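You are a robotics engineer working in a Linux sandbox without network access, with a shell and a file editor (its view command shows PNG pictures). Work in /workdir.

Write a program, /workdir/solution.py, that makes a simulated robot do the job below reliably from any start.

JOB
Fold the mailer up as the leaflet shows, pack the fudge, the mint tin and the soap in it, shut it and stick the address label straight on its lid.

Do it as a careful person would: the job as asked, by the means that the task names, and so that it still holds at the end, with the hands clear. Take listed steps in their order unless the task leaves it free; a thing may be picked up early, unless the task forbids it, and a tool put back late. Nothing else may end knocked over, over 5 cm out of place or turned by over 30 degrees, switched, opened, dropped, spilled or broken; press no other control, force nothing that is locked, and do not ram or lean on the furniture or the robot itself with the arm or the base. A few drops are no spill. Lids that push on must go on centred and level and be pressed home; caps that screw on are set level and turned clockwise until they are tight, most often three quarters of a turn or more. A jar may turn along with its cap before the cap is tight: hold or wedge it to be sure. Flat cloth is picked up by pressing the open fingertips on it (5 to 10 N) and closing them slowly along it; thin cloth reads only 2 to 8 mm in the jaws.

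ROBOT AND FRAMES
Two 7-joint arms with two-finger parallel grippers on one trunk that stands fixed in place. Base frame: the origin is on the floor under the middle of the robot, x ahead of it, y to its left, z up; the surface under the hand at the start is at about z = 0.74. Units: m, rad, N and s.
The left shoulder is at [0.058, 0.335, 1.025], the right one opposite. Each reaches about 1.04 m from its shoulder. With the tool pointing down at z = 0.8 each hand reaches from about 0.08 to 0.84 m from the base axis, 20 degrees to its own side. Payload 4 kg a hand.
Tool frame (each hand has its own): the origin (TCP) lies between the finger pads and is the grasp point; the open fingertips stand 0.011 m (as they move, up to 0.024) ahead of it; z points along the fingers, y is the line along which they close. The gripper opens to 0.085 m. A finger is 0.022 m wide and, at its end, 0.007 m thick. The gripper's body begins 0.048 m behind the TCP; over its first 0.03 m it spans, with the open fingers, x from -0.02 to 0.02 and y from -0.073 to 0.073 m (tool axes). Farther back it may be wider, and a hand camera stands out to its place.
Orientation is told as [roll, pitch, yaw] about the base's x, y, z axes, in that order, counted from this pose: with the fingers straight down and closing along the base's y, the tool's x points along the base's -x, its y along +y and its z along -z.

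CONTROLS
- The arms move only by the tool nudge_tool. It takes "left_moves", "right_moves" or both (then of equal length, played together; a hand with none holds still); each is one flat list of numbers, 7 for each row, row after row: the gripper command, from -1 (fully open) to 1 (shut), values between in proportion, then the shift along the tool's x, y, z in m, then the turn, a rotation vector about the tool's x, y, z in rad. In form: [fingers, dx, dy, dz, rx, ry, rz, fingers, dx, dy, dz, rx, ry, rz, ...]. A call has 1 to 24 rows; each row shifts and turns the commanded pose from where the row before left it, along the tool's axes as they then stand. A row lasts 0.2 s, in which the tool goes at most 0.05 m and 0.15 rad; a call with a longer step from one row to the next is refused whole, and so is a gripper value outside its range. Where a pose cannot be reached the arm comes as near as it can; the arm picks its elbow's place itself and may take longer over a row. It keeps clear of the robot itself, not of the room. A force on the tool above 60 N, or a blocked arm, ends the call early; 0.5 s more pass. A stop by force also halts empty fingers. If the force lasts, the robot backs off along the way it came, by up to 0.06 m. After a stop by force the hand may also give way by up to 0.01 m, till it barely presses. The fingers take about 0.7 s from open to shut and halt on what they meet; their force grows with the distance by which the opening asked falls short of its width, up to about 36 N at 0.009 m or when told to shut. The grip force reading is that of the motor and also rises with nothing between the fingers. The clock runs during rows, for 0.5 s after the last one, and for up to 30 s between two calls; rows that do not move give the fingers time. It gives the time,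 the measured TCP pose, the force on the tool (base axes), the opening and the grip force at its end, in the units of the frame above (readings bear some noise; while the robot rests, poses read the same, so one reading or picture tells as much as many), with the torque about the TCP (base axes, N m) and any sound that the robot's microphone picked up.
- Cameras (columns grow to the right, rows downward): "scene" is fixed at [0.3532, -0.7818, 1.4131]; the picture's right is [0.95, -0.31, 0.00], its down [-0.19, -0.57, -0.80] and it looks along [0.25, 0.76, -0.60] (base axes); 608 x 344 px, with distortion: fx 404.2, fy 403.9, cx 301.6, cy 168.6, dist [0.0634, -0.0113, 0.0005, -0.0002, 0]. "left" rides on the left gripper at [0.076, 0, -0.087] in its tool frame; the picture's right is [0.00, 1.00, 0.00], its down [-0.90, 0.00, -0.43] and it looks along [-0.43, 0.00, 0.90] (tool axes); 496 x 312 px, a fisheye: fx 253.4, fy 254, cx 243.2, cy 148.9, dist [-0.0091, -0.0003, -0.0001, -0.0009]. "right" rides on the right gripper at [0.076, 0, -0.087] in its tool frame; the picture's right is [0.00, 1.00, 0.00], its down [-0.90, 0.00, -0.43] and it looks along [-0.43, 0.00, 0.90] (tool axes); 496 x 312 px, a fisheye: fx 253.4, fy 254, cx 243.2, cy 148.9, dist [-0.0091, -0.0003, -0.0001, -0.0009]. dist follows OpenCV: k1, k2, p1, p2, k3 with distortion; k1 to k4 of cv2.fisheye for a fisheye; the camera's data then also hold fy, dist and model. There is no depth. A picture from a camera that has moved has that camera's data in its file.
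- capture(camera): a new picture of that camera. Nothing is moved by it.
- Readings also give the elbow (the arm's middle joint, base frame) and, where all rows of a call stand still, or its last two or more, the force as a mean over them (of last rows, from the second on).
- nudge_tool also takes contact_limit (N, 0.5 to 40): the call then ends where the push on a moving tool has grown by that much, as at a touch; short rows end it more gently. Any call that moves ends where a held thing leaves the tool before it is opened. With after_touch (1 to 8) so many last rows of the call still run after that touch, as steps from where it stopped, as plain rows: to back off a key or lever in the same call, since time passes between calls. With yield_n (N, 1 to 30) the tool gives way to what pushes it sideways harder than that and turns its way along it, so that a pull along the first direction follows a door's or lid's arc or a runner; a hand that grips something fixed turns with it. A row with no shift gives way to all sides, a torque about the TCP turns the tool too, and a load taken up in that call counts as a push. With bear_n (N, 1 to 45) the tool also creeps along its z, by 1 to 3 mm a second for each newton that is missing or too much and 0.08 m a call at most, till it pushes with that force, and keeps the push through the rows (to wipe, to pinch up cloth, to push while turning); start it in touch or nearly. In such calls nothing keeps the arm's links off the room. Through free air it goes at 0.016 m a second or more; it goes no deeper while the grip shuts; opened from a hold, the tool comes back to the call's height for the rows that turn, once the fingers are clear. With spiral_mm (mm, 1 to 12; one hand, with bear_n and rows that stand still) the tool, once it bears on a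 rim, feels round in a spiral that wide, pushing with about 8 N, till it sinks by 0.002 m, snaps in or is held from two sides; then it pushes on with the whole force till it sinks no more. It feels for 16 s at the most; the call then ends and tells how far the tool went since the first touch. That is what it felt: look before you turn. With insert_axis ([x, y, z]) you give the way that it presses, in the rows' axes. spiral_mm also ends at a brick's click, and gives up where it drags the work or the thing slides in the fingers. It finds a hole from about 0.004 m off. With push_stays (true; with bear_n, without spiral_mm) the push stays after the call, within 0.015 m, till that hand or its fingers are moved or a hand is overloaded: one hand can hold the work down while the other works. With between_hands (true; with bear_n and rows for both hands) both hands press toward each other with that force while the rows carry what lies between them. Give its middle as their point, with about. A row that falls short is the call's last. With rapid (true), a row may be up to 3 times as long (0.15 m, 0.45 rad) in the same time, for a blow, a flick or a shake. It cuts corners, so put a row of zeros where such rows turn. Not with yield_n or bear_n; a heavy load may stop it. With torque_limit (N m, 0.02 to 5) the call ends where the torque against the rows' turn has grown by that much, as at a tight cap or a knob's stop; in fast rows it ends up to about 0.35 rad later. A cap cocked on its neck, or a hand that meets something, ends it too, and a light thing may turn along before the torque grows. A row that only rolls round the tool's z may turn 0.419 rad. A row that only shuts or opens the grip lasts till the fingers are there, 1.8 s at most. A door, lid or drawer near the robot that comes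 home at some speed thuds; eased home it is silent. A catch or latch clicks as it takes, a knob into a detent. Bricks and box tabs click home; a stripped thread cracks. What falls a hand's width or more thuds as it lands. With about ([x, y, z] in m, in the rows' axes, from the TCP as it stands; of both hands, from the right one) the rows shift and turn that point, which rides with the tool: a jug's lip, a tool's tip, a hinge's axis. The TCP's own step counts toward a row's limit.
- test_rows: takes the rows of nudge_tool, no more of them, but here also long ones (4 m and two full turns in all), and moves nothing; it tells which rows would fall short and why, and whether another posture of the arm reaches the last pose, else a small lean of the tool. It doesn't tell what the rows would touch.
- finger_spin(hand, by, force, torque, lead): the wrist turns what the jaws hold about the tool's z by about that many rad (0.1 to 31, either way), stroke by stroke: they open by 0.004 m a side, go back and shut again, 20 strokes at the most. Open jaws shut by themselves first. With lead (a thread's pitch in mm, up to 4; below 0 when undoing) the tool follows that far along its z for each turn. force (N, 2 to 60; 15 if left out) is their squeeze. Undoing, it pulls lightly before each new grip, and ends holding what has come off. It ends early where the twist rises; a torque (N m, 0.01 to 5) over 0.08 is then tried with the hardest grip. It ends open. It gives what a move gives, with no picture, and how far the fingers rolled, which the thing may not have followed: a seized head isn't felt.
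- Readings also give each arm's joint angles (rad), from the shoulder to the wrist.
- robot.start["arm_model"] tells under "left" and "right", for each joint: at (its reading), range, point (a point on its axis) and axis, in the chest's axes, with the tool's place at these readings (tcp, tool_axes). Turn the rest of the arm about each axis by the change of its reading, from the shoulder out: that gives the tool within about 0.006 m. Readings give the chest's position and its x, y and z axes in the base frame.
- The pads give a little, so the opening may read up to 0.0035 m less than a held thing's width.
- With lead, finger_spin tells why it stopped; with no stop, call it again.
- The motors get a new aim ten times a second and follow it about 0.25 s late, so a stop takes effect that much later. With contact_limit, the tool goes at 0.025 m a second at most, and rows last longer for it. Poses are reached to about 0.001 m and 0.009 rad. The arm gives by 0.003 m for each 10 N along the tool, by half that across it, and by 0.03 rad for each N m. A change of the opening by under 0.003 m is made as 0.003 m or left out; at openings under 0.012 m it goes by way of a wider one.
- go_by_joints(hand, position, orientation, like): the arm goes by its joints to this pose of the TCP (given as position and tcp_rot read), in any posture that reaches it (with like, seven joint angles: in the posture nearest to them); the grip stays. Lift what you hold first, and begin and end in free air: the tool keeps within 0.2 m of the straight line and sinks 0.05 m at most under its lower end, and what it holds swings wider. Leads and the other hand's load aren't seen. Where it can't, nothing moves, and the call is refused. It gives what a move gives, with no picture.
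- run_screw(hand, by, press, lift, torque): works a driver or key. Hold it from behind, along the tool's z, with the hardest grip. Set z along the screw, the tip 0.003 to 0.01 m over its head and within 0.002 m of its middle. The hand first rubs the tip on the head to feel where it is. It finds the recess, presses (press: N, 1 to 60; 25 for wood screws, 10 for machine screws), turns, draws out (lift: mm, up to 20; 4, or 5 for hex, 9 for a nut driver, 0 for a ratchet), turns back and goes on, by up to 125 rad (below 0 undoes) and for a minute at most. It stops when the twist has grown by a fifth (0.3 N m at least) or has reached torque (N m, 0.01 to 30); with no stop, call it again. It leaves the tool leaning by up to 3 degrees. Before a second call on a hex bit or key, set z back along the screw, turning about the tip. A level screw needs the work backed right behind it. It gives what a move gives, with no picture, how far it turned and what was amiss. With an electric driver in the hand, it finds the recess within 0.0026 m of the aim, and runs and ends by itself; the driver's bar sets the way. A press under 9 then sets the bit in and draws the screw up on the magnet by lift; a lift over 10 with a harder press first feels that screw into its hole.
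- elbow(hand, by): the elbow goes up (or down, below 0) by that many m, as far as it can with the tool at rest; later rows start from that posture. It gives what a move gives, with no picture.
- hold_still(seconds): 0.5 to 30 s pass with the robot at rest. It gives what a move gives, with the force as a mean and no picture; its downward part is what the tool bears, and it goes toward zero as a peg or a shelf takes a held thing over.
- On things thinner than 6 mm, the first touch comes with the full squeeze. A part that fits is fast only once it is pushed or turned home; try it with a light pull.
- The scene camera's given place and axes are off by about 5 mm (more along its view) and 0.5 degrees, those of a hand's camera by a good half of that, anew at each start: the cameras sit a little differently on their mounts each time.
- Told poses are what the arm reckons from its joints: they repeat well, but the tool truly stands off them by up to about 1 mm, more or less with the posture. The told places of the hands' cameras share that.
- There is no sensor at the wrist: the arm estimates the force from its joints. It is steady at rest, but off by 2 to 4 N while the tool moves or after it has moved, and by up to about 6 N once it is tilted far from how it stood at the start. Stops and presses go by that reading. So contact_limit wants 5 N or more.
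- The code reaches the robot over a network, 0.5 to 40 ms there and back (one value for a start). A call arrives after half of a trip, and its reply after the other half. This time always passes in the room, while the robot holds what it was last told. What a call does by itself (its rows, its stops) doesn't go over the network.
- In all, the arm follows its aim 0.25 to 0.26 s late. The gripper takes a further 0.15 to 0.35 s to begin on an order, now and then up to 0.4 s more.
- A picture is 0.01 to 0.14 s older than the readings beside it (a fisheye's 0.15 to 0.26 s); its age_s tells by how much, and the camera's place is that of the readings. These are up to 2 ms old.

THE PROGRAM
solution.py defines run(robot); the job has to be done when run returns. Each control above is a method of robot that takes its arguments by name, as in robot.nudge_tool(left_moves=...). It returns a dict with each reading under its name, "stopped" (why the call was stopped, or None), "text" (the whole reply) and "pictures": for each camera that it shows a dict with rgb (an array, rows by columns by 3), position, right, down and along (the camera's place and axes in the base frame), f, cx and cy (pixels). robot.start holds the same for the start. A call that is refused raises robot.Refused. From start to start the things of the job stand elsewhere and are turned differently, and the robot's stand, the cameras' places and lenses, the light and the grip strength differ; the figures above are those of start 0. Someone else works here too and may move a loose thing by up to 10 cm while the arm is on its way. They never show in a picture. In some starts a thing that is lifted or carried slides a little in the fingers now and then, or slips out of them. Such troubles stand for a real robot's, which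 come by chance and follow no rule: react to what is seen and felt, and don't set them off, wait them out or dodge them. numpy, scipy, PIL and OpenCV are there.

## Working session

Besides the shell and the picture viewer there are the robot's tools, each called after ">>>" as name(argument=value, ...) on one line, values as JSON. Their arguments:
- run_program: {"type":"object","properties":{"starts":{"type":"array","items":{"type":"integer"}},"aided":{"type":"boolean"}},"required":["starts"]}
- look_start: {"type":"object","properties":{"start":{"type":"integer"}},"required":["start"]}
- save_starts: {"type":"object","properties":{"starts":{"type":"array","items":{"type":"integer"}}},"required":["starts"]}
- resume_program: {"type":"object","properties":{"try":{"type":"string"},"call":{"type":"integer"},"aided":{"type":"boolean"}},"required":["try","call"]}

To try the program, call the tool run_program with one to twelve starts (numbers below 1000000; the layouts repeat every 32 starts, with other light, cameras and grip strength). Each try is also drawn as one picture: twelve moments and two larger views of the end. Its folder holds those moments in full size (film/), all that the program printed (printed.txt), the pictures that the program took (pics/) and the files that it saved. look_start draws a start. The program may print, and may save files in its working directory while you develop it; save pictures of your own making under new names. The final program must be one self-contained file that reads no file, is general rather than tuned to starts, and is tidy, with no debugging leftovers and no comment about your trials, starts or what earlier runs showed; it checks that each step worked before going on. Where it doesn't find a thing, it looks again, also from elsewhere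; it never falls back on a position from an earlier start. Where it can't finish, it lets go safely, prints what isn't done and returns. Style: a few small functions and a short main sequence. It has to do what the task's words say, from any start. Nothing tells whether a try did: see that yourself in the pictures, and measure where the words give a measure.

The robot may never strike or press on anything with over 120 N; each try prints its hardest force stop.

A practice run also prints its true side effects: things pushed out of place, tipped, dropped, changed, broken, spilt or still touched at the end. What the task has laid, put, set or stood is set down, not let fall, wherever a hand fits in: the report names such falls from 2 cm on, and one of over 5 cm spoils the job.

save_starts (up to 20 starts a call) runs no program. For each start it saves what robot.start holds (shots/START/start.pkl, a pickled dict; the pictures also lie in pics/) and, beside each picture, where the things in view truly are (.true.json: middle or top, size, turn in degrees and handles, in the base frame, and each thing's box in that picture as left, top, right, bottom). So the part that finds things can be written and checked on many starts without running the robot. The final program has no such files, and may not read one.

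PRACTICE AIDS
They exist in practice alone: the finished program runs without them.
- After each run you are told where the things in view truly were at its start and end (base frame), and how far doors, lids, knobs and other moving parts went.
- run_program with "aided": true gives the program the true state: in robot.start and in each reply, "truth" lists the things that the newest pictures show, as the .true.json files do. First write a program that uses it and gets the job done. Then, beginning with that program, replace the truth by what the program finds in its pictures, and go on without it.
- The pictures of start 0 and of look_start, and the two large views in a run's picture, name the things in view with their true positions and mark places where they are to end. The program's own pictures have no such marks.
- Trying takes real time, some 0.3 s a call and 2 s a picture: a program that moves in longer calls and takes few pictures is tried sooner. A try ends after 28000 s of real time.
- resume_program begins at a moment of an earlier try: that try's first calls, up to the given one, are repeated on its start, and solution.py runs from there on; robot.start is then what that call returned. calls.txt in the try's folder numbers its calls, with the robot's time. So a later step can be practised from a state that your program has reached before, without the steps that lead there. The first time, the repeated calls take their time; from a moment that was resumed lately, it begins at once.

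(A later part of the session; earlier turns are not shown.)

```bash
cd /workdir && cat st1.py && cat model.py
```

```text
HAND = {-1: 'left', 1: 'right'}
def hold(b, h, P, w, z=0.0025, push=0.012):
    up = lambda d: shift(z=z + d) @ P
    b.go('', **{h: [w, up(0.1), up(0.012)]})
    b.go('hold', step=0.006, **{h: [up(-push)]})
def rise(b, h, d=0.1):
    T = shift(z=d) @ b.cmd[h]; b.go('', **{h: [T]})
    if b.last['stopped']: b.go('', **{h: [T]})
def park(b, *sxs):
    B = b.box()
    b.go('', **{HAND[sx]: [tip(B, sx * 0.24, -0.03, 0.2, 0, sx * 10)] for sx in sxs})
def flip(b, h, H, y, L, yaw, d, off=True):
    """friction lift; yaw: tool yaw relative to hinge frame (+-90: back of finger)"""
    half = 0.011 if yaw % 180 == 0 else 0.0075
    def Q(a, r, dz=0): return H @ shift(r * np.cos(rad(a)) + half, y, r * np.sin(rad(a)) - ZH - 0.001 + dz) @ turn('z', yaw) @ FLIP @ shift(z=-tip_ahead(0))
    b.go('', **{h: [0.0, Q(0, L + 0.008, 0.1), Q(0, L + 0.008, 0.01)]})
    b.go('', step=0.004, **{h: [Q(0, L + 0.008)]})
    b.go('', **{h: [Q(0, L), Q(0, L - d)]})
    arc = np.r_[0.005, np.arange(0.015, L * 1.5, 0.015), L * np.pi / 2]
    b.go('lifted', **{h: [Q(np.degrees(k / L), L - d) for k in arc]})
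    if off: b.go('off', **{h: [Q(75, L), Q(60, L + 0.02)]})
def front(b):
    B = b.box()
    hold(b, 'left', tip(B, 0.031, 0.04, 0, 0, -32, 6), 0.0, z=0.0075, push=0.017)
    flip(b, 'right', B @ wallH(-1), 0.025, 0.068, 180, 0.008)
    B = b.box()
    P = lambda d, z: tip(B, 0.04, -0.059 - d - 0.011, z, 0, 10)
    A = lambda a: P(0.05 * np.cos(rad(a)), 0.05 * np.sin(rad(a)) + 0.002)
    b.go('', right=[P(0.085, 0.08), P(0.085, 0.008)])
    b.go('up', step=0.015, right=[P(0.065, 0.008), P(0.05, 0.018), P(0.03, 0.036), A(90)])
    b.go('over', right=[A(a) for a in np.linspace(100, 141, 6)])
    wait(b, 8)
    b.go('back', right=[A(a) for a in np.linspace(130, 80, 5)] + [P(0.02, 0.12)])
    rise(b, 'left'); park(b, -1, 1)
def back(b):
    B = b.box()
    b.go('', left=[0.0, tip(B, -0.2, 0.0, 0.2, 90), tip(B, -0.17, 0.088, 0.12, 180)])
    hold(b, 'right', tip(B, 0.0, 0.088, 0, 0, 25), 0.0, z=0.0055)
    flip(b, 'left', B @ earH(-1, 1, 0), -0.029, 0.053, 90, 0.005)
    B = b.box()
    def G(a, e, back=0.0, s=22):
        return B @ earH(-1, 1, a) @ fold(e) @ shift(0.016, -0.038) @ turn('z', -s) @ turn('y', -90) @ turn('z', -90) @ shift(z=-tip_ahead(0) - back)
    b.go('pre', left=[0.025, G(0, 45, 0.06)])
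    b.go('at', left=[G(0, 45)], step=0.015)
    b.go('grip', left=[0.0])
    rise(b, 'right'); park(b, 1)
    E = lambda a: np.interp(a, [0, 80, 100, 147], [45, 0, -3, -18])
    for a0, a1 in ((0, 90), (90, 146)):
        b.go(f'a{a1}', left=[G(a, E(a)) for a in np.linspace(a0, a1, 10)[1:]])
    wait(b, 8)
    b.go('ret', left=[G(a, E(a)) for a in np.linspace(140, 82, 10)[1:]])
    b.go('open', left=[0.04])
    b.go('out', left=[G(82, 0, 0.06)])
    b.go('', left=[tip(B, -0.24, 0.0, 0.2, 90, -20)]); park(b, -1)
def drag(b, h, T):
    B = b.box(); g = tip(np.eye(4), 0, -0.015, 0, 0, 0, -8, w=0.07)
    hold(b, h, B @ g, 0.07, z=0.004, push=0.005)
    b.go('drag', step=0.015, **{h: [T @ inv(B) @ b.cmd[h]]})
    rise(b, h); park(b, -1 if h == 'left' else 1)
def ears(b, sx):
    B = b.box(); h = HAND[sx]
    hold(b, HAND[-sx], tip(B, 0.04 if sx < 0 else -0.025, -0.005, 0, 0, 0, -12, w=0.04), 0.04, z=0.005)
    for sy in (-1, 1):
        def Q(a, r=0.042, out=0.0):
            p = pt(earH(sx, sy, 85) @ fold(a), r, 0, -0.009)
            az = -sx * sy * np.interp(a, [0, 150], [-15, 25])
            return B @ shift(p[0], p[1], np.interp(a, [0, 90], [0.012, 0.02])) @ turn('z', az) @ tip(np.eye(4), 0, 0, 0, 0, sx * (52 if sy > 0 else 42)) @ shift(z=-out)
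        b.go('', **{h: [0.0, shift(z=0.04) @ Q(-45, 0.05, out=0.08)]})
        b.go('e30', **{h: [Q(-45, 0.05), Q(-45, 0.05)] + [Q(a) for a in range(-20, 31, 10)]})
        b.go('e90', **{h: [Q(a) for a in range(40, 91, 10)]})
        b.go('e150', **{h: [Q(a) for a in range(100, 161, 10)]})
        wait(b, 8)
        b.go('rel', **{h: [Q(a) for a in range(130, 69, -20)] + [Q(70, out=0.12)]})
    park(b, sx); b.snap(h); rise(b, HAND[-sx]); park(b, -sx)
def side1(b, sx):
    B = b.box(); h = HAND[sx]; o = HAND[-sx]
    flip(b, h, B @ sideH(sx) @ shift(0.0759), 0, 0.0653, 90 * sx, 0.005)
    B = b.box()
    P = lambda d, z: tip(B, sx * (0.1742 + d + 0.0075), 0, z, 0, sx * 15)
    A = lambda a: P(0.04 * np.cos(rad(a)), 0.04 * np.sin(rad(a)) + 0.002)
    b.go('', **{h: [P(0.075, 0.06), P(0.075, 0.015)]})
    b.go('up', step=0.015, **{h: [P(0.06, 0.015), P(0.045, 0.022), P(0.025, 0.036), A(90)]})
    b.go('over', **{h: [A(a) for a in np.linspace(100, 170, 7)]})
    wait(b, 8)
    b.go('back', **{h: [A(a) for a in np.linspace(150, 80, 5)] + [P(0.02, 0.09)]})
    def G(O, I, back=0.0):
        p = pt(sideH(sx) @ fold(O) @ shift(0.0759) @ fold(I), 0.042 + back)
        return tip(B, p[0], -0.01, p[2], 0, -sx * (O + I - 90))
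    b.go('pre', **{h: [0.05, G(0, 90, 0.05), G(0, 90, 0.05), G(0, 90)]})
    b.go('grip', **{h: [0.0]})
    b.go('o48', **{h: [G(a, 90 - a * 0.58) for a in range(4, 49, 4)]})
    b.go('open', **{h: [0.045]})
    b.go('out', **{h: [tip(B, sx * 0.125, -0.01, 0.14)]})
def side2(b, sx):
    B = b.box(); h = HAND[sx]; o = HAND[-sx]
    P = lambda x, z, w, lean=0: tip(B, sx * (0.0995 + x), np.interp(z, [0.02, 0.05], [0.012, 0]) * (lean < 1), z, 0, sx * lean, np.interp(lean, [0, 60], [-20, 0]), w=w) @ shift(y=sx * w / 2)
    A = lambda a, w=0.085: P(0.064 * np.cos(rad(a)), 0.06 * np.sin(rad(a)), w, 60)
    b.go('rel', **{h: [0.085, P(0.15, 0.11, 0.085, 60), P(0.13, 0.013, 0.085, 60), P(0.11, 0.013, 0.085, 60)]})
    b.go('s0', step=0.02, **{h: [A(13)]})
    b.go('s1', **{h: [A(a) for a in range(20, 61, 10)]})
    b.go('narrow', **{h: [0.036, A(60, 0.085), A(60, 0.06), A(60, 0.036)]})
    b.go('s2', **{h: [A(a, 0.036) for a in range(70, 91, 10)]})
    b.go('r0', **{h: [P(0, np.interp(a, [0, 60], [0.05, 0.06]), 0.036, a) for a in range(55, -1, -5)]})
    b.go('z40', **{h: [P(0, 0.04, 0.036)]})
    b.go('z22', **{h: [P(0, 0.022, 0.036)]})
    b.go('pinch', **{h: [0.0] + [P(0, 0.022, w) for w in (0.036, 0.03, 0.023, 0.016, 0.009)]})
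    wait(b, 4)
    Q = lambda x, z, w=0.019: tip(B, sx * x, 0.012, z, 0, sx * -4, -24, w=w) @ shift(y=-sx * w / 2)
    b.go('w', **{h: [0.019, Q(0.092, 0.02)]})
    b.go('w', **{h: [0.019, Q(0.1, 0.02)]})
    for z in (0.012, 0.008, 0.004, 0.0, -0.004, -0.008, -0.012):
        b.go(f'z{z}', **{h: [Q(0.1, z)]})
        if b.last[h + '_ft_force'][2] > 44: break
    b.go('up', **{h: [Q(0.091, 0.02)]})
    b.go('open', **{h: [0.04]})
    b.go('up', **{h: [Q(0.075, 0.12, 0.04)]})
    b.go('open', **{o: [0.04]}); rise(b, o)
    park(b, -1, 1)
    b.snap(h); b.snap(o)
def side(b, sx, first):
    clamp(b, -sx, first); b.snap(HAND[sx])
    side1(b, sx); side2(b, sx)
def upright(b, sx, sy, a0, t):
    B = b.box(); h = HAND[sx]
    def G(a, up=0.0):
        W = wallH(sy) @ fold(a - 90) @ inv(wallH(sy))
        return B @ W @ tip(np.eye(4), sx * 0.095, sy * 0.022, 0.04, 0, 0, -15 if sy > 0 else 10) @ shift(z=-up)
    b.go('', **{h: [0.04, G(a0, 0.08), G(a0, 0.05), G(a0)]})
    b.go('grip', **{h: [0.0]})
    b.go('pulled', **{h: [G(a) for a in np.linspace(a0, 94, 6)]})
    wait(b, t)
    b.go('open', **{h: [0.04]})
    b.go('', **{h: [G(94, 0.08)]}); b.snap(h)
def clamp(b, sx, first):
    B = b.box(); h = HAND[sx]
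    Q = lambda z, y=0.008: tip(B, sx * 0.095, y, z, 0, 0, -25)
    b.go('', **{h: [0.04, Q(0.13, -0.02), Q(0.09, -0.01), Q(0.09, -0.01), Q(0.022)]})
    b.go('clamp', **{h: [0.0]})
    if first:
        b.go('pressed', step=0.005, **{h: [Q(-0.012)]})
        b.go('ease', step=0.005, **{h: [shift(z=0.002) @ b.pose(h)]})
    else: b.go('pressed', step=0.005, **{h: [Q(0.018)]})
def unclamp(b, sx):
    h = HAND[sx]; b.go('', **{h: [0.04]}); b.go('', **{h: [b.cmd[h] @ shift(z=-0.09)]})
def flap(b):
    B = b.box()
    def G(a, back=0.0):
        return B @ shift(0, 0.059, 0.185) @ turn('x', a) @ tip(np.eye(4), -0.05, 0, 0.026, 90, -68) @ shift(z=-back)
    b.go('', left=[0.04, tip(B, -0.24, 0, 0.24, 90, -30), G(0, 0.08), G(0)])
    b.go('grip', left=[0.0])
    b.go('f40', left=[G(a) for a in range(8, 41, 8)])
    b.go('f120', left=[G(a) for a in range(48, 121, 8)])
    wait(b, 8)
    b.go('back', left=[G(a) for a in range(112, 71, -8)])
    b.go('open', left=[0.04])
    b.go('out', left=[G(72, 0.12), G(0, 0.12), tip(B, -0.24, 0, 0.24, 90, -30)]); park(b, -1); b.snap('left')
def holdfront(b, sx):
    B = b.box(); h = HAND[sx]
    Q = lambda z: tip(B, sx * 0.04, -0.059, z, -sx * 90, sx * 25)
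    b.go('', **{h: [0.04, Q(0.035) @ shift(z=-0.1), Q(0.035)]})
    b.go('clamp', **{h: [0.0]})
    b.go('pressed', step=0.005, **{h: [Q(0.031)]})
def wing(b, sx, to=170):
    B = b.box(); h = HAND[sx]
    def Q(a, r=0.045, out=0.0):
        x = 0.087 + r * np.cos(rad(a)) + 0.009 * np.sin(rad(a)); y = 0.059 - r * np.sin(rad(a)) + 0.011 * np.cos(rad(a))
        az = -sx * np.interp(a, [0, 150], [-5, 40])
        return B @ shift(sx * x, y, 0.125) @ turn('z', az) @ tip(np.eye(4), 0, 0, 0, 0, sx * 60) @ shift(z=-out)
    b.go('', **{h: [0.0, Q(-30, out=0.08)]})
    b.go('w30', **{h: [Q(-30), Q(-30)] + [Q(a) for a in range(-20, 31, 10)]})
    b.go('w60', **{h: [Q(a) for a in range(40, 61, 10)]})
    b.go('w90', **{h: [Q(a) for a in range(70, 91, 10)]})
    b.go('w150', **{h: [Q(a) for a in range(100, to + 1, 10)]})
    wait(b, 8)
    b.go('rel', **{h: [Q(a) for a in range(130, 69, -20)] + [Q(70, out=0.1)]})
    park(b, sx); b.snap(h)
def ridge(b, sx):
    B = b.box(); h = HAND[sx]
    b.go('', **{h: [0.06] + [tip(B, sx * 0.24, -0.03, 0.2, -sx * a, sx * 10) for a in (90, 180, 270)]})
    Q = lambda z, x=0.1: tip(B, sx * x, -0.005, z, sx * 90, sx * 30, w=0.06)
    b.go('', **{h: [Q(0.12, 0.125), Q(0.08)]})
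    b.go('ridge', step=0.005, **{h: [Q(0.058)]})
def shut(b, sx):
    B = b.box(); h = HAND[sx]; w = 0.045
    def V(L, T, r):
        be = rad(L + T - 90)
        y = 0.059 - 0.1147 * np.sin(rad(L)) - r * np.cos(be) - 0.00125 * np.sin(be); z = 0.07025 + 0.1147 * np.cos(rad(L)) - r * np.sin(be) + 0.00125 * np.cos(be)
        return tip(B, sx * 0.015, y + w / 2 + (0.0075 if be < 0 else 0), z, -sx * 90, w=w)
    def W(L):
        if L > 45:
            H = B @ shift(0, 0.059, 0.07025); return H @ turn('x', L - 45) @ inv(H) @ W(45)
        T = 128; be = rad(L + T - 90)
        return V(L, T, (w - 0.00125 * np.sin(be) - 0.00125 / max(np.cos(rad(L)), 0.2)) / (np.cos(be) + np.sin(be) * np.tan(rad(L))))
    def P(L, dz=0):
        r = np.interp(L, [70, 90], [0.06, 0.074])
        return tip(B, sx * 0.015, 0.059 - r * np.sin(rad(L)), 0.0715 + r * np.cos(rad(L)) + dz, -sx * 90, 0, np.interp(L, [70, 90], [-20, 3]), w=w) @ shift(y=-sx * w / 2)
    b.go('', **{h: [w, shift(z=0.07) @ b.cmd[h], shift(z=0.028) @ V(0, 60, 0.04), V(0, 60, 0.04)]})
    b.go('t120', **{h: [V(0, a, 0.04) for a in range(70, 101, 10)] + [W(10)]})
    for a in (20, 40, 50, 60, 70): b.go(f'L{a}', **{h: [W(k) for k in (a - 7, a - 3, a)]})
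    b.snap(HAND[-sx]); log(apart(b.cmd[h], P(70)))
    for a in (75, 80, 85, 90): b.go(f'L{a}', **{h: [P(a)]})
    b.go('press', **{h: [P(90, dz=-0.004)]})
    b.go('press', **{h: [P(90, dz=-0.008)]})
    wait(b, 8)
    rise(b, h); b.snap(h); b.snap(HAND[-sx]); wait(b, 5)
def card(a):
    """Panels of the mailer in its own frame, for crease angles a (deg): name -> (frame, outline in mm)."""
    g = lambda k: fold(a.get(k, 0))
    rect = lambda l, h: [(0, -h), (l, -h), (l, h), (0, h)]
    P = {'base': (shift(-0.0983, 0, ZH), rect(196.6, 59))}
    P['F'] = wallH(-1) @ g('F'), rect(68, 95)
    P['B'] = wallH(1) @ g('B'), rect(69, 95)
    P['Lid'] = P['B'][0] @ shift(0.069) @ g('Lid'), rect(114.7, 87)
    P['T'] = P['Lid'][0] @ shift(0.1147) @ g('T'), [(0, -81.5), (42, -81.5), (56, -75.5), (62, -61.5), (62, 61.5), (56, 75.5), (42, 81.5), (0, 81.5)]
    for sx, s in ((-1, 'L'), (1, 'R')):
        for sy, w, k in ((-1, 'F', 'fe'), (1, 'B', 'be')):
            m = sx * sy
            P[s + k] = P[w][0] @ shift(0, -m * 0.095) @ turn('z', -m * 90) @ g(s + k), [(x, m * y) for x, y in ((0, 2), (49, 2.5), (53, 6), (53, 50.5), (29, 64.5), (0, 66))]
        P[s + 'o'] = sideH(sx) @ g(s + 'o'), rect(69, 59)
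        P[s + 't'] = P[s + 'o'][0] @ shift(0.069) @ g(s + 't'), rect(6.9, 55.5)
        P[s + 'i'] = P[s + 't'][0] @ shift(0.0069) @ g(s + 'i'), rect(65.3, 53)
        P[s + 'w'] = P['Lid'][0] @ shift(0, -sx * 0.087) @ turn('z', -sx * 90) @ g(s + 'w'), [(x, sx * y) for x, y in ((0, 2.5), (9, 4.5), (22, 10.5), (35, 20.5), (46, 33), (59, 52), (59, 87), (0, 108))]
    return P
```

```bash
cd /workdir && cat e_pack.py e_label1_full.py e_label2.py e8.py view.py mk lg sheet.py
```

```text
def lab(b, n):
    t = b.seen.get(n)
    if t: log('    ', n, np.round(pt(inv(b.box()), *t['centre']) * 1000), t['yaw'], t['tilt'], 'grip', b.last['left_grip_force'])
def run(robot):
    b = Bot(robot); b.snap('left'); b.snap('scene')
    for k, (n, w) in enumerate((('mint tin', 0.048), ('soap', 0.046), ('fudge', 0.054))):
        t = b.tr[n]; yaw = (t['yaw'] - 90 + 80) % 180 - 80
        if k < 2: continue
        O = shift(*t['centre'][:2], TABLE) @ turn('z', yaw)
        g = tip(np.eye(4), 0, 0, 0.0055, 0, 0, -18 if k < 2 else 12, w=w)
        B = b.box()
        b.go('', left=[w + 0.025, shift(z=0.12) @ O @ g, shift(z=0.03) @ O @ g]); b.snap('left')
        b.go('down', step=0.01, left=[O @ g])
        b.go('grip', left=[w - 0.002]); lab(b, n)
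        b.go('up', left=[shift(z=0.13) @ O @ g]); wait(b, 1); b.snap('left'); lab(b, n)
        D = B @ shift(0, 0.012, 0.0025 + 0.016 * k) if k < 2 else B @ shift(0, 0.004, 0.0025 + 0.032 + 0.0047) @ turn('x', 10) @ turn('z', 90)
        b.go('over', left=[B @ shift(-0.2, -0.05, 0.1) @ inv(B) @ D @ g, B @ shift(0, -0.02, 0.09) @ inv(B) @ D @ g]); lab(b, n)
        for z in (0.02, 0.01, 0.005, 0.0): b.go(f'z{z}', step=0.02, left=[B @ shift(0, -z * 0.2, z) @ inv(B) @ D @ g])
        lab(b, n); b.snap('right')
        b.go('open', left=[w + 0.007]); lab(b, n)
        b.go('out', left=[b.cmd['left'] @ shift(z=-0.13), B @ shift(-0.2, -0.05, 0.15) @ inv(B) @ D @ g]); lab(b, n)
    park(b, -1); b.snap('left'); b.snap('right')
    b.dump()
import numpy as np, cv2, pickle
from scipy.spatial.transform import Rotation as Rot

DOWN = np.diag([-1.0, 1.0, -1.0])
def rpy_to_R(rpy): return Rot.from_euler('xyz', rpy).as_matrix() @ DOWN
def R_to_rpy(R): return Rot.from_matrix(R @ DOWN).as_euler('xyz')
def unit(v):
    v = np.asarray(v, float); return v / np.linalg.norm(v)
def Kof(p): return np.array([[p['f'], 0, p['cx']], [0, p['fy'], p['cy']], [0, 0, 1.0]])
def axes(p): return np.array([p['right'], p['down'], p['along']], float)
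def project(p, P):
    P = np.asarray(P, float)
    c = (P - p['position']) @ axes(p).T
    x, y, z = c[..., 0], c[..., 1], c[..., 2]
    k = p['dist']
    if p['model'] == 'fisheye':
        r = np.hypot(x, y) + 1e-12
        t = np.arctan2(r, z); t2 = t * t
        s = t * (1 + t2 * (k[0] + t2 * (k[1] + t2 * (k[2] + t2 * k[3])))) / r
        u, v = x * s, y * s
        ok = t < 1.3
    else:
        ok = z > 0.02
        z = np.where(ok, z, 1)
        a, b = x / z, y / z; r2 = a * a + b * b
        ok &= r2 < 1.5
        g = 1 + r2 * (k[0] + r2 * (k[1] + r2 * k[4]))
        u = a * g + 2 * k[2] * a * b + k[3] * (r2 + 2 * a * a)
        v = b * g + k[2] * (r2 + 2 * b * b) + 2 * k[3] * a * b
    out = np.stack([p['f'] * u + p['cx'], p['fy'] * v + p['cy']], -1)
    out[~ok] = -1e4
    return out
def rays(p, uv):
    uv = np.asarray(uv, float).reshape(-1, 1, 2)
    d = np.asarray(p['dist'], float)
    n = cv2.fisheye.undistortPoints(uv, Kof(p), d) if p['model'] == 'fisheye' else cv2.undistortPoints(uv, Kof(p), d)
    n = np.c_[n.reshape(-1, 2), np.ones(len(uv))]
    r = n @ axes(p)
    return r / np.linalg.norm(r, axis=1)[:, None]
def on_plane(p, uv, z):
    r = rays(p, uv); o = np.asarray(p['position'])
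    return o + r * ((z - o[2]) / r[:, 2])[:, None]
def ortho(p, origin, ex, ey, w, h, res):
    i, j = np.meshgrid(np.arange(w), np.arange(h))
    P = np.asarray(origin) + res * (i[..., None] * np.asarray(ex) + j[..., None] * np.asarray(ey))
    m = project(p, P).astype(np.float32)
    return cv2.remap(p['rgb'], m[..., 0], m[..., 1], cv2.INTER_CUBIC)
import time, re
LOG = open('log.txt', 'w')
def log(*a): print(*a, file=LOG, flush=True)
np.set_printoptions(precision=4, suppress=True, linewidth=200)
CAM_P = np.array([0.076, 0, -0.087])
CAM_R = np.array([[0, 1, 0], [-0.9023, 0, -0.4312], [-0.4312, 0, 0.9023]])
TABLE = 0.74
rad = np.radians
def frame(R=np.eye(3), p=(0, 0, 0)):
    T = np.eye(4); T[:3, :3] = R; T[:3, 3] = p; return T
def shift(x=0, y=0, z=0): return frame(p=(x, y, z))
def turn(axis, deg): return frame(Rot.from_euler(axis, deg, degrees=True).as_matrix())
FLIP = frame(DOWN)
inv = np.linalg.inv
def tip_ahead(w): return np.sqrt(0.0575 ** 2 - (w / 2 - 0.0057) ** 2) - 0.033
def blend(A, B, t):
    w = Rot.from_matrix(A[:3, :3].T @ B[:3, :3]).as_rotvec()
    return frame(A[:3, :3] @ Rot.from_rotvec(w * t).as_matrix(), A[:3, 3] + t * (B[:3, 3] - A[:3, 3]))
def apart(A, B): return np.linalg.norm(A[:3, 3] - B[:3, 3]), Rot.from_matrix(A[:3, :3].T @ B[:3, :3]).magnitude()
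SHORT = {'front wall': 'F', 'back wall': 'B', 'lid': 'Lid', 'tuck flap': 'T'}
for a in ('left', 'right'):
    for k, v in {'front ear': 'fe', 'back ear': 'be', 'outer wall': 'o', 'wall top': 't', 'inner wall': 'i', 'lid wing': 'w'}.items():
        SHORT[a + ' ' + k] = a[0].upper() + v
class Bot:
    def __init__(s, robot):
        s.r = robot; s.last = robot.start; s.shots = {}; s.tr = {}; s.told = {}
        s.cmd = {h: s.pose(h) for h in ('left', 'right')}
        s.w = {h: min(0.085, s.last[h + '_opening']) if s.last[h + '_opening'] > 0.005 else 0 for h in s.cmd}
        s.note(s.last); s.t0 = time.time()
    def note(s, r):
        s.seen = {t['name']: t for t in r.get('truth', [])}; s.tr.update(s.seen)
    def box(s):
        m = s.tr['mailer']; return shift(m['centre'][0], m['centre'][1], TABLE) @ turn('z', m['yaw'])
    def pose(s, h): return frame(rpy_to_R(s.last[h + '_tcp_rot']), s.last[h + '_position'])
    def path(s, h, way, step):
        out = []; A = s.cmd[h]; w = s.w[h]
        for B in way:
            if np.isscalar(B):
                w = B; out.append((w, A)); continue
            d, a = apart(A, B); n = int(max(1, np.ceil(d / step), np.ceil(a / min(0.14, step * 8))))
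            out += [(w, blend(A, B, (i + 1) / n)) for i in range(n)]; A = B
        return out
    def go(s, tag='', step=0.04, left=None, right=None, **kw):
        todo = {h: s.path(h, w, step) for h, w in (('left', left), ('right', right)) if w is not None}; hands = list(todo)
        while any(todo.values()):
            n = min(24, max(map(len, todo.values()))); rows = {}; was = dict(s.cmd)
            for h in todo:
                rows[h + '_moves'] = R = []
                for i in range(n):
                    s.w[h], Q = todo[h][i] if i < len(todo[h]) else (s.w[h], s.cmd[h])
                    D = inv(s.cmd[h]) @ Q; s.cmd[h] = Q
                    R += map(float, [1 - 2 * s.w[h] / 0.085, *D[:3, 3], *Rot.from_matrix(D[:3, :3]).as_rotvec()])
            s.last = s.r.nudge_tool(**rows, **kw); s.extra()
            why = s.last['stopped'] or ''
            if why or 'out of reach' in s.last['text']:
                for h in todo: s.cmd[h] = s.pose(h)
                if 'left the tool' not in why: break
                k = int(re.search(r'in row (\d+)', s.last['text'])[1]) - 1
                for h in todo:
                    rest = todo[h][k:] or todo[h][-1:]
                    todo[h] = [(rest[0][0], Q) for _, Q in s.path(h, [rest[0][1]], step)] + rest[1:] if rest else []
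            else: todo = {h: t[n:] for h, t in todo.items()}
        s.note(s.last)
        if tag: s.say(tag, hands)
    def extra(s):
        for l in s.last['text'].split('\n'):
            if not l.startswith(('time_s', 'left_', 'right_', 'chest', 'left joints allow', 'right joints allow')): log('   >>', l[:300])
    def say(s, tag, hands=()):
        o = f"{tag} t{s.last['time_s']:.0f}"
        for h in hands:
            P = s.pose(h); o += f" {h[0]}:e" + ','.join(f'{v:.1f}' for v in (P - s.cmd[h])[:3, 3] * 1000) + ' F' + ','.join(f'{v:.0f}' for v in s.last[h + '_ft_force']) + f" w{s.last[h + '_opening'] * 1000:.0f}" + (f" elb{np.round(s.last[h + '_elbow'], 2)}" if s.last.get(h + '_elbow', [2] * 3)[2] < 1.0 else '')
        m = s.seen.get('mailer')
        now = {SHORT[k[7:]]: t['now'] for k, t in s.seen.items() if 'now' in t}
        if m:
            v = (m['centre'][0], m['centre'][1], m['yaw'], m['tilt'])
            if v != s.told.get('m'): o += f" | {v}"; s.told['m'] = v
        for k, v in sorted(now.items()):
            if abs(v - s.told.get(k, 0)) > 0.9: o += f" {k}={v:.0f}"; s.told[k] = v
        log(o)
    def snap(s, cam, name=None):
        r = s.r.capture(camera=cam); s.note(r)
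        name = name or f'{len(s.shots):02d}{cam[0]}'
        s.shots[name] = dict(r['pictures'][cam], truth=r.get('truth'), poses={h: s.pose(h) for h in s.cmd})
        s.say('  snap ' + name)
    def dump(s):
        pickle.dump(s.shots, open('shots.pkl', 'wb')); log('real', time.time() - s.t0)
def tip(B, x, y, z, yaw=0, lx=0, ly=0, w=0.0):
    """finger tips at x,y,z of box frame; wrist leans toward +X by lx and +Y by ly degrees; yaw 0: camera toward -Y."""
    return B @ shift(x, y, z) @ turn('x', -ly) @ turn('y', lx) @ turn('z', yaw + 90) @ FLIP @ shift(z=-tip_ahead(w))
def fold(a): return turn('y', -a)
ZH = 0.00125
def wallH(sy): return shift(0, sy * 0.059, ZH) @ turn('z', sy * 90)
def sideH(sx): return shift(sx * 0.0983, 0, ZH) @ turn('z', 90 - sx * 90)
def earH(sx, sy, a): return wallH(sy) @ fold(a) @ shift(0, -sx * sy * 0.095) @ turn('z', -sx * sy * 90)
def pt(T, x=0, y=0, z=0): return (T @ [x, y, z, 1])[:3]
def wait(b, t): b.last = b.r.hold_still(seconds=t); b.note(b.last); b.say(f'wait{t}')
def lift(b, h, H, y, L, flip, to=90, r=None):
    """H hinge frame in base; flip=+1 camera toward hinge -y."""
    def Q(a, r, dz=0): return H @ shift(r * np.cos(rad(a)) + 0.0075, y, r * np.sin(rad(a)) - ZH - 0.0006 + dz) @ turn('z', flip * 90) @ FLIP @ shift(z=-tip_ahead(0))
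    b.go('', **{h: [0.0, Q(0, L + 0.008, 0.1), Q(0, L + 0.008, 0.01)]})
    b.go('down', step=0.004, **{h: [Q(0, L + 0.008)]})
    b.go('in', step=0.003, **{h: [Q(0, L - 0.002)]})
    b.go('lifted', **{h: [Q(k, L - 0.002, -np.interp(k, [30, 90], [0, 0.012])) for k in range(5, to + 1, 5)]})
    return Q
HAND = {-1: 'left', 1: 'right'}
def hold(b, h, P, w, z=0.0025, push=0.012):
    up = lambda d: shift(z=z + d) @ P
    b.go('', **{h: [w, up(0.1), up(0.012)]})
    b.go('hold', step=0.006, **{h: [up(-push)]})
def rise(b, h, d=0.1):
    T = shift(z=d) @ b.cmd[h]; b.go('', **{h: [T]})
    if b.last['stopped']: b.go('', **{h: [T]})
def park(b, *sxs):
    B = b.box()
    b.go('', **{HAND[sx]: [tip(B, sx * 0.24, -0.03, 0.2, 0, sx * 10)] for sx in sxs})
def flip(b, h, H, y, L, yaw, d, off=True):
    """friction lift; yaw: tool yaw relative to hinge frame (+-90: back of finger)"""
    half = 0.011 if yaw % 180 == 0 else 0.0075
    def Q(a, r, dz=0): return H @ shift(r * np.cos(rad(a)) + half, y, r * np.sin(rad(a)) - ZH - 0.001 + dz) @ turn('z', yaw) @ FLIP @ shift(z=-tip_ahead(0))
    b.go('', **{h: [0.0, Q(0, L + 0.008, 0.1), Q(0, L + 0.008, 0.01)]})
    b.go('', step=0.004, **{h: [Q(0, L + 0.008)]})
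    b.go('', **{h: [Q(0, L), Q(0, L - d)]})
    arc = np.r_[0.005, np.arange(0.015, L * 1.5, 0.015), L * np.pi / 2]
    b.go('lifted', **{h: [Q(np.degrees(k / L), L - d) for k in arc]})
    if off: b.go('off', **{h: [Q(75, L), Q(60, L + 0.02)]})
def front(b):
    B = b.box()
    hold(b, 'left', tip(B, 0.031, 0.04, 0, 0, -32, 6), 0.0, z=0.0075, push=0.017)
    flip(b, 'right', B @ wallH(-1), 0.025, 0.068, 180, 0.008)
    B = b.box()
    P = lambda d, z: tip(B, 0.04, -0.059 - d - 0.011, z, 0, 10)
    A = lambda a: P(0.05 * np.cos(rad(a)), 0.05 * np.sin(rad(a)) + 0.002)
    b.go('', right=[P(0.085, 0.08), P(0.085, 0.008)])
    b.go('up', step=0.015, right=[P(0.065, 0.008), P(0.05, 0.018), P(0.03, 0.036), A(90)])
    b.go('over', right=[A(a) for a in np.linspace(100, 141, 6)])
    wait(b, 8)
    b.go('back', right=[A(a) for a in np.linspace(130, 80, 5)] + [P(0.02, 0.12)])
    rise(b, 'left'); park(b, -1, 1)
def back(b):
    B = b.box()
    b.go('', left=[0.0, tip(B, -0.2, 0.0, 0.2, 90), tip(B, -0.17, 0.088, 0.12, 180)])
    hold(b, 'right', tip(B, 0.0, 0.088, 0, 0, 25), 0.0, z=0.0055)
    flip(b, 'left', B @ earH(-1, 1, 0), -0.029, 0.053, 90, 0.005)
    B = b.box()
    def G(a, e, back=0.0, s=22):
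        return B @ earH(-1, 1, a) @ fold(e) @ shift(0.016, -0.038) @ turn('z', -s) @ turn('y', -90) @ turn('z', -90) @ shift(z=-tip_ahead(0) - back)
    b.go('pre', left=[0.025, G(0, 45, 0.06)])
    b.go('at', left=[G(0, 45)], step=0.015)
    b.go('grip', left=[0.0])
    rise(b, 'right'); park(b, 1)
    E = lambda a: np.interp(a, [0, 80, 100, 147], [45, 0, -3, -18])
    for a0, a1 in ((0, 90), (90, 146)):
        b.go(f'a{a1}', left=[G(a, E(a)) for a in np.linspace(a0, a1, 10)[1:]])
    wait(b, 8)
    b.go('ret', left=[G(a, E(a)) for a in np.linspace(140, 82, 10)[1:]])
    b.go('open', left=[0.04])
    b.go('out', left=[G(82, 0, 0.06)])
    b.go('', left=[tip(B, -0.24, 0.0, 0.2, 90, -20)]); park(b, -1)
def drag(b, h, T):
    B = b.box(); g = tip(np.eye(4), 0, -0.015, 0, 0, 0, -8, w=0.07)
    hold(b, h, B @ g, 0.07, z=0.004, push=0.005)
    b.go('drag', step=0.015, **{h: [T @ inv(B) @ b.cmd[h]]})
    rise(b, h); park(b, -1 if h == 'left' else 1)
def ears(b, sx):
    B = b.box(); h = HAND[sx]
    hold(b, HAND[-sx], tip(B, 0.04 if sx < 0 else -0.025, -0.005, 0, 0, 0, -12, w=0.04), 0.04, z=0.005)
    for sy in (-1, 1):
        def Q(a, r=0.042, out=0.0):
            p = pt(earH(sx, sy, 85) @ fold(a), r, 0, -0.009)
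            az = -sx * sy * np.interp(a, [0, 150], [-15, 25])
            return B @ shift(p[0], p[1], np.interp(a, [0, 90], [0.012, 0.02])) @ turn('z', az) @ tip(np.eye(4), 0, 0, 0, 0, sx * (52 if sy > 0 else 42)) @ shift(z=-out)
        b.go('', **{h: [0.0, shift(z=0.04) @ Q(-45, 0.05, out=0.08)]})
        b.go('e30', **{h: [Q(-45, 0.05), Q(-45, 0.05)] + [Q(a) for a in range(-20, 31, 10)]})
        b.go('e90', **{h: [Q(a) for a in range(40, 91, 10)]})
        b.go('e150', **{h: [Q(a) for a in range(100, 161, 10)]})
        wait(b, 8)
        b.go('rel', **{h: [Q(a) for a in range(130, 69, -20)] + [Q(70, out=0.12)]})
    park(b, sx); b.snap(h); rise(b, HAND[-sx]); park(b, -sx)
def side1(b, sx):
    B = b.box(); h = HAND[sx]; o = HAND[-sx]
    flip(b, h, B @ sideH(sx) @ shift(0.0759), 0, 0.0653, 90 * sx, 0.005)
    B = b.box()
    P = lambda d, z: tip(B, sx * (0.1742 + d + 0.0075), 0, z, 0, sx * 15)
    A = lambda a: P(0.04 * np.cos(rad(a)), 0.04 * np.sin(rad(a)) + 0.002)
    b.go('', **{h: [P(0.075, 0.06), P(0.075, 0.015)]})
    b.go('up', step=0.015, **{h: [P(0.06, 0.015), P(0.045, 0.022), P(0.025, 0.036), A(90)]})
    b.go('over', **{h: [A(a) for a in np.linspace(100, 170, 7)]})
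    wait(b, 8)
    b.go('back', **{h: [A(a) for a in np.linspace(150, 80, 5)] + [P(0.02, 0.09)]})
    def G(O, I, back=0.0):
        p = pt(sideH(sx) @ fold(O) @ shift(0.0759) @ fold(I), 0.042 + back)
        return tip(B, p[0], -0.01, p[2], 0, -sx * (O + I - 90))
    b.go('pre', **{h: [0.05, G(0, 90, 0.05), G(0, 90, 0.05), G(0, 90)]})
    b.go('grip', **{h: [0.0]})
    b.go('o48', **{h: [G(a, 90 - a * 0.58) for a in range(4, 49, 4)]})
    b.go('open', **{h: [0.045]})
    b.go('out', **{h: [tip(B, sx * 0.125, -0.01, 0.14)]})
def side2(b, sx):
    B = b.box(); h = HAND[sx]; o = HAND[-sx]
    P = lambda x, z, w, lean=0: tip(B, sx * (0.0995 + x), np.interp(z, [0.02, 0.05], [0.012, 0]) * (lean < 1), z, 0, sx * lean, np.interp(lean, [0, 60], [-20, 0]), w=w) @ shift(y=sx * w / 2)
    A = lambda a, w=0.085: P(0.064 * np.cos(rad(a)), 0.06 * np.sin(rad(a)), w, 60)
    b.go('rel', **{h: [0.085, P(0.15, 0.11, 0.085, 60), P(0.13, 0.013, 0.085, 60), P(0.11, 0.013, 0.085, 60)]})
    b.go('s0', step=0.02, **{h: [A(13)]})
    b.go('s1', **{h: [A(a) for a in range(20, 61, 10)]})
    b.go('narrow', **{h: [0.036, A(60, 0.085), A(60, 0.06), A(60, 0.036)]})
    b.go('s2', **{h: [A(a, 0.036) for a in range(70, 91, 10)]})
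    b.go('r0', **{h: [P(0, np.interp(a, [0, 60], [0.05, 0.06]), 0.036, a) for a in range(55, -1, -5)]})
    b.go('z40', **{h: [P(0, 0.04, 0.036)]})
    b.go('z22', **{h: [P(0, 0.022, 0.036)]})
    b.go('pinch', **{h: [0.0] + [P(0, 0.022, w) for w in (0.036, 0.03, 0.023, 0.016, 0.009)]})
    wait(b, 4)
    Q = lambda x, z, w=0.019: tip(B, sx * x, 0.012, z, 0, sx * -4, -24, w=w) @ shift(y=-sx * w / 2)
    b.go('w', **{h: [0.019, Q(0.092, 0.02)]})
    b.go('w', **{h: [0.019, Q(0.1, 0.02)]})
    for z in (0.012, 0.008, 0.004, 0.0, -0.004, -0.008, -0.012):
        b.go(f'z{z}', **{h: [Q(0.1, z)]})
        if b.last[h + '_ft_force'][2] > 44: break
    b.go('up', **{h: [Q(0.091, 0.02)]})
    b.go('open', **{h: [0.04]})
    b.go('up', **{h: [Q(0.075, 0.12, 0.04)]})
    b.go('open', **{o: [0.04]}); rise(b, o)
    park(b, -1, 1)
    b.snap(h); b.snap(o)
def side(b, sx, first):
    clamp(b, -sx, first); b.snap(HAND[sx])
    side1(b, sx); side2(b, sx)
def upright(b, sx, sy, a0, t):
    B = b.box(); h = HAND[sx]
    def G(a, up=0.0):
        W = wallH(sy) @ fold(a - 90) @ inv(wallH(sy))
        return B @ W @ tip(np.eye(4), sx * 0.095, sy * 0.022, 0.04, 0, 0, -15 if sy > 0 else 10) @ shift(z=-up)
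    b.go('', **{h: [0.04, G(a0, 0.08), G(a0, 0.05), G(a0)]})
    b.go('grip', **{h: [0.0]})
    b.go('pulled', **{h: [G(a) for a in np.linspace(a0, 94, 6)]})
    wait(b, t)
    b.go('open', **{h: [0.04]})
    b.go('', **{h: [G(94, 0.08)]}); b.snap(h)
def clamp(b, sx, first):
    B = b.box(); h = HAND[sx]
    Q = lambda z, y=0.008: tip(B, sx * 0.095, y, z, 0, 0, -25)
    b.go('', **{h: [0.04, Q(0.13, -0.02), Q(0.09, -0.01), Q(0.09, -0.01), Q(0.022)]})
    b.go('clamp', **{h: [0.0]})
    if first:
        b.go('pressed', step=0.005, **{h: [Q(-0.012)]})
        b.go('ease', step=0.005, **{h: [shift(z=0.002) @ b.pose(h)]})
    else: b.go('pressed', step=0.005, **{h: [Q(0.018)]})
def unclamp(b, sx):
    h = HAND[sx]; b.go('', **{h: [0.04]}); b.go('', **{h: [b.cmd[h] @ shift(z=-0.09)]})
def flap(b):
    B = b.box()
    def G(a, back=0.0):
        return B @ shift(0, 0.059, 0.185) @ turn('x', a) @ tip(np.eye(4), -0.05, 0, 0.026, 90, -68) @ shift(z=-back)
    b.go('', left=[0.04, tip(B, -0.24, 0, 0.24, 90, -30), G(0, 0.08), G(0)])
    b.go('grip', left=[0.0])
    b.go('f40', left=[G(a) for a in range(8, 41, 8)])
    b.go('f120', left=[G(a) for a in range(48, 121, 8)])
    wait(b, 8)
    b.go('back', left=[G(a) for a in range(112, 71, -8)])
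    b.go('open', left=[0.04])
    b.go('out', left=[G(72, 0.12), G(0, 0.12), tip(B, -0.24, 0, 0.24, 90, -30)]); park(b, -1); b.snap('left')
def holdfront(b, sx):
    B = b.box(); h = HAND[sx]
    Q = lambda z: tip(B, sx * 0.04, -0.059, z, -sx * 90, sx * 25)
    b.go('', **{h: [0.04, Q(0.035) @ shift(z=-0.1), Q(0.035)]})
    b.go('clamp', **{h: [0.0]})
    b.go('pressed', step=0.005, **{h: [Q(0.031)]})
def wing(b, sx, to=170):
    B = b.box(); h = HAND[sx]
    def Q(a, r=0.045, out=0.0):
        x = 0.087 + r * np.cos(rad(a)) + 0.009 * np.sin(rad(a)); y = 0.059 - r * np.sin(rad(a)) + 0.011 * np.cos(rad(a))
        az = -sx * np.interp(a, [0, 150], [-5, 40])
        return B @ shift(sx * x, y, 0.125) @ turn('z', az) @ tip(np.eye(4), 0, 0, 0, 0, sx * 60) @ shift(z=-out)
    b.go('', **{h: [0.0, Q(-30, out=0.08)]})
    b.go('w30', **{h: [Q(-30), Q(-30)] + [Q(a) for a in range(-20, 31, 10)]})
    b.go('w60', **{h: [Q(a) for a in range(40, 61, 10)]})
    b.go('w90', **{h: [Q(a) for a in range(70, 91, 10)]})
    b.go('w150', **{h: [Q(a) for a in range(100, to + 1, 10)]})
    wait(b, 8)
    b.go('rel', **{h: [Q(a) for a in range(130, 69, -20)] + [Q(70, out=0.1)]})
    park(b, sx); b.snap(h)
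def ridge(b, sx):
    B = b.box(); h = HAND[sx]
    b.go('', **{h: [0.06] + [tip(B, sx * 0.24, -0.03, 0.2, -sx * a, sx * 10) for a in (90, 180, 270)]})
    Q = lambda z, x=0.1: tip(B, sx * x, -0.005, z, sx * 90, sx * 30, w=0.06)
    b.go('', **{h: [Q(0.12, 0.125), Q(0.08)]})
    b.go('ridge', step=0.005, **{h: [Q(0.058)]})
def shut(b, sx):
    B = b.box(); h = HAND[sx]; w = 0.045
    def V(L, T, r):
        be = rad(L + T - 90)
        y = 0.059 - 0.1147 * np.sin(rad(L)) - r * np.cos(be) - 0.00125 * np.sin(be); z = 0.07025 + 0.1147 * np.cos(rad(L)) - r * np.sin(be) + 0.00125 * np.cos(be)
        return tip(B, sx * 0.015, y + w / 2 + (0.0075 if be < 0 else 0), z, -sx * 90, w=w)
    def W(L):
        if L > 45:
            H = B @ shift(0, 0.059, 0.07025); return H @ turn('x', L - 45) @ inv(H) @ W(45)
        T = 128; be = rad(L + T - 90)
        return V(L, T, (w - 0.00125 * np.sin(be) - 0.00125 / max(np.cos(rad(L)), 0.2)) / (np.cos(be) + np.sin(be) * np.tan(rad(L))))
    def P(L, dz=0):
        r = np.interp(L, [70, 90], [0.06, 0.074])
        return tip(B, sx * 0.015, 0.059 - r * np.sin(rad(L)), 0.0715 + r * np.cos(rad(L)) + dz, -sx * 90, 0, np.interp(L, [70, 90], [-20, 3]), w=w) @ shift(y=-sx * w / 2)
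    b.go('', **{h: [w, shift(z=0.07) @ b.cmd[h], shift(z=0.028) @ V(0, 60, 0.04), V(0, 60, 0.04)]})
    b.go('t120', **{h: [V(0, a, 0.04) for a in range(70, 101, 10)] + [W(10)]})
    for a in (20, 40, 50, 60, 70): b.go(f'L{a}', **{h: [W(k) for k in (a - 7, a - 3, a)]})
    b.snap(HAND[-sx]); log(apart(b.cmd[h], P(70)))
    for a in (75, 80, 85, 90): b.go(f'L{a}', **{h: [P(a)]})
    b.go('press', **{h: [P(90, dz=-0.004)]})
    b.go('press', **{h: [P(90, dz=-0.008)]})
    wait(b, 8)
    rise(b, h); b.snap(h); b.snap(HAND[-sx]); wait(b, 5)
def lab(b):
    t = b.seen.get('address label'); f = b.seen.get('label feeder')
    log('    ', t and {k: t[k] for k in ('centre', 'size', 'yaw', 'tilt', 'foot_top_z')}, f and (f['centre'], f['yaw']))
def run(robot):
    b = Bot(robot); b.snap('right')
    B = shift(0.519, 0.015, TABLE) @ turn('z', -95)
    t = b.tr['address label']; L = shift(*t['centre'][:2], TABLE) @ turn('z', t['yaw'])
    G = lambda y=0, z=0, lean=40: tip(L, 0, -0.037 + y, 0.0758 + z, -90, 0, -lean)
    b.go('', left=[0.085, tip(B, 0, -0.03, 0.2, 0), tip(L, -0.17, -0.03, 0.15, -45, -30, 15)], right=[0.03, tip(L, 0, -0.06, 0.15, -90), G() @ shift(z=-0.05)])
    b.go('at', right=[G()], step=0.01); b.snap('left'); b.snap('right'); lab(b)
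    b.go('grip', right=[0.0]); b.snap('left'); b.snap('right'); lab(b)
    b.go('up', right=[G(0, 0.01)], step=0.005); b.snap('left'); lab(b)
    b.go('up', right=[G(0.005, 0.03)], step=0.005); b.snap('left'); lab(b)
    b.go('up', right=[G(0.02, 0.06)], step=0.005); b.snap('left'); lab(b)
    b.go('up', right=[G(0.03, 0.11)], step=0.005); b.snap('left'); b.snap('right'); lab(b)
    b.snap('scene')
    b.dump()
def lab(b):
    t = b.seen.get('address label')
    if t: log('    ', np.round(pt(inv(BB), *t['centre']) * 1000), t['yaw'], t['tilt'], t['foot_top_z'])
BB = shift(0.519, 0.015, TABLE) @ turn('z', -95)
def run(robot):
    b = Bot(robot); B = BB; b.w['right'] = 0
    G = lambda y=0, z=0, lean=40: tip(B, 0.02, -0.034 + y, 0.0715 + z, -90, 0, -lean)
    P = lambda y, z, w=0.04: tip(B, 0.02, y, 0.0715 + z, 180, 0, 5, w=w)
    b.go('', left=[0.04, tip(B, -0.1, 0, 0.2, 0), tip(B, -0.2, 0, 0.2, 90), tip(B, -0.2, 0.03, 0.15, 180)])
    b.go('over', right=[G(0.05, 0.12)]); lab(b)
    A = lambda a, lean: G(0.087 - 0.087 * np.cos(rad(a)), 0.087 * np.sin(rad(a)), lean)
    b.go('laid', right=[A(a, lean) for a, lean in ((65, 40), (50, 45), (35, 50), (20, 50), (7, 50))], step=0.01); lab(b)
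    b.go('', left=[P(0.02, 0.04), P(0.02, 0.008)])
    for z in (0, -0.004, -0.008, -0.012): b.go(f'p{z}', left=[P(0.02, z)]); lab(b)
    b.snap('right'); b.snap('left')
    b.go('open', right=[0.012, A(7, 50) @ shift(y=0.006)]); b.snap('right'); lab(b)
    b.go('away', right=[G(-0.03, 0.025, 50) @ shift(y=0.006)], step=0.005); b.snap('right'); lab(b)
    b.go('away', right=[G(-0.05, 0.08, 40), tip(B, 0.15, -0.08, 0.12, -45, 30, -20), tip(B, 0.13, -0.03, 0.09, 0, 75)]); b.snap('right'); lab(b)
    b.go('', left=[P(0.02, 0.02)]); b.snap('right'); lab(b)
    for y in (-0.01, -0.036):
        b.go('', left=[P(y, 0.025), P(y, 0.005)]); b.go('p', step=0.005, left=[P(y, -0.012)]); lab(b); b.go('', left=[P(y, 0.025)])
    b.go('', left=[P(0, 0.1)]); wait(b, 3); b.snap('right'); b.snap('left'); lab(b)
    b.dump()
def lab(b, n):
    t = b.seen.get(n)
    if t: log('    ', n, np.round(pt(inv(b.box()), *t['centre']) * 1000), t['yaw'], t['tilt'], 'grip', b.last['left_grip_force'])
def run(robot):
    b = Bot(robot); b.snap('left'); b.snap('scene')
    for k, (n, w) in enumerate((('mint tin', 0.048), ('soap', 0.046), ('fudge', 0.054))):
        t = b.tr[n]; yaw = (t['yaw'] - 90 + 80) % 180 - 80
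        if k < 2: continue
        O = shift(*t['centre'][:2], TABLE) @ turn('z', yaw)
        g = tip(np.eye(4), 0, 0, 0.0055, 0, 0, -18 if k < 2 else 12, w=w)
        B = b.box()
        b.go('', left=[w + 0.025, shift(z=0.12) @ O @ g, shift(z=0.03) @ O @ g]); b.snap('left')
        b.go('down', step=0.01, left=[O @ g])
        b.go('grip', left=[w - 0.002]); lab(b, n)
        b.go('up', left=[shift(z=0.13) @ O @ g]); wait(b, 1); b.snap('left'); lab(b, n)
        D = B @ shift(0, 0.012, 0.0025 + 0.016 * k) if k < 2 else B @ shift(0, 0.004, 0.0025 + 0.032 + 0.0047) @ turn('x', 10) @ turn('z', 90)
        b.go('over', left=[B @ shift(-0.2, -0.05, 0.1) @ inv(B) @ D @ g, B @ shift(0, -0.02, 0.09) @ inv(B) @ D @ g]); lab(b, n)
        for z in (0.02, 0.01, 0.005, 0.0): b.go(f'z{z}', step=0.02, left=[B @ shift(0, -z * 0.2, z) @ inv(B) @ D @ g])
        lab(b, n); b.snap('right')
        b.go('open', left=[w + 0.007]); lab(b, n)
        b.go('out', left=[b.cmd['left'] @ shift(z=-0.13), B @ shift(-0.2, -0.05, 0.15) @ inv(B) @ D @ g]); lab(b, n)
    park(b, -1); b.snap('left'); b.snap('right')
    b.dump()
import pickle, cv2, numpy as np, sys
def load(s): return pickle.load(open(f'/workdir/shots/{s}/start.pkl','rb'))
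def save(name,rgb,scale=1):
    if scale!=1: rgb=cv2.resize(rgb,None,fx=scale,fy=scale,interpolation=cv2.INTER_CUBIC)
    cv2.imwrite(name,rgb[:,:,::-1])
import json,glob
def truth(s):
    T={}
    for f in sorted(glob.glob(f'/workdir/shots/{s}/pics/*.true.json')):
        for t in json.load(open(f))['things']: T[t['name']]=t
    return T
#!/bin/sh
cd /workdir; cat base.py dev.py "$@" > solution.py
#!/bin/sh
cd /workdir; d=$(ls -d runs/${1}* | tail -1); cat $d/log.txt; tail -15 $d/printed.txt
import sys,glob,os
from view import *
run=sorted(glob.glob('/workdir/runs/*'))[-1] if sys.argv[1]=='-' else glob.glob('/workdir/runs/'+sys.argv[1]+'*')[0]
S=pickle.load(open(run+'/shots.pkl','rb'))
keys=[k for k in S if len(sys.argv)<3 or any(a in k for a in sys.argv[2:])]
from base import project
ims=[]
for k in keys:
    p=S[k]; im=p['rgb']
    if p['model']!='fisheye':
        m=[t for t in (p.get('truth') or []) if t['name']=='mailer']
        c=project(p,np.array([m[0]['centre'] if m else [0.55,0,0.74]])+[0,0,0.06])[0]
        x=int(np.clip(c[0]-124,0,608-248)); y=int(np.clip(c[1]-78,0,344-156))
        im=cv2.resize(im[y:y+156,x:x+248],(496,312),interpolation=cv2.INTER_CUBIC)
    im=im.copy(); cv2.putText(im,k,(3,16),0,0.6,(255,0,0),2); ims.append(im)
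n=3 if len(ims)<=9 else 4
while len(ims)%n: ims.append(ims[0]*0)
save('/workdir/v/a.png',np.vstack([np.hstack(ims[i:i+n]) for i in range(0,len(ims),n)]))
```

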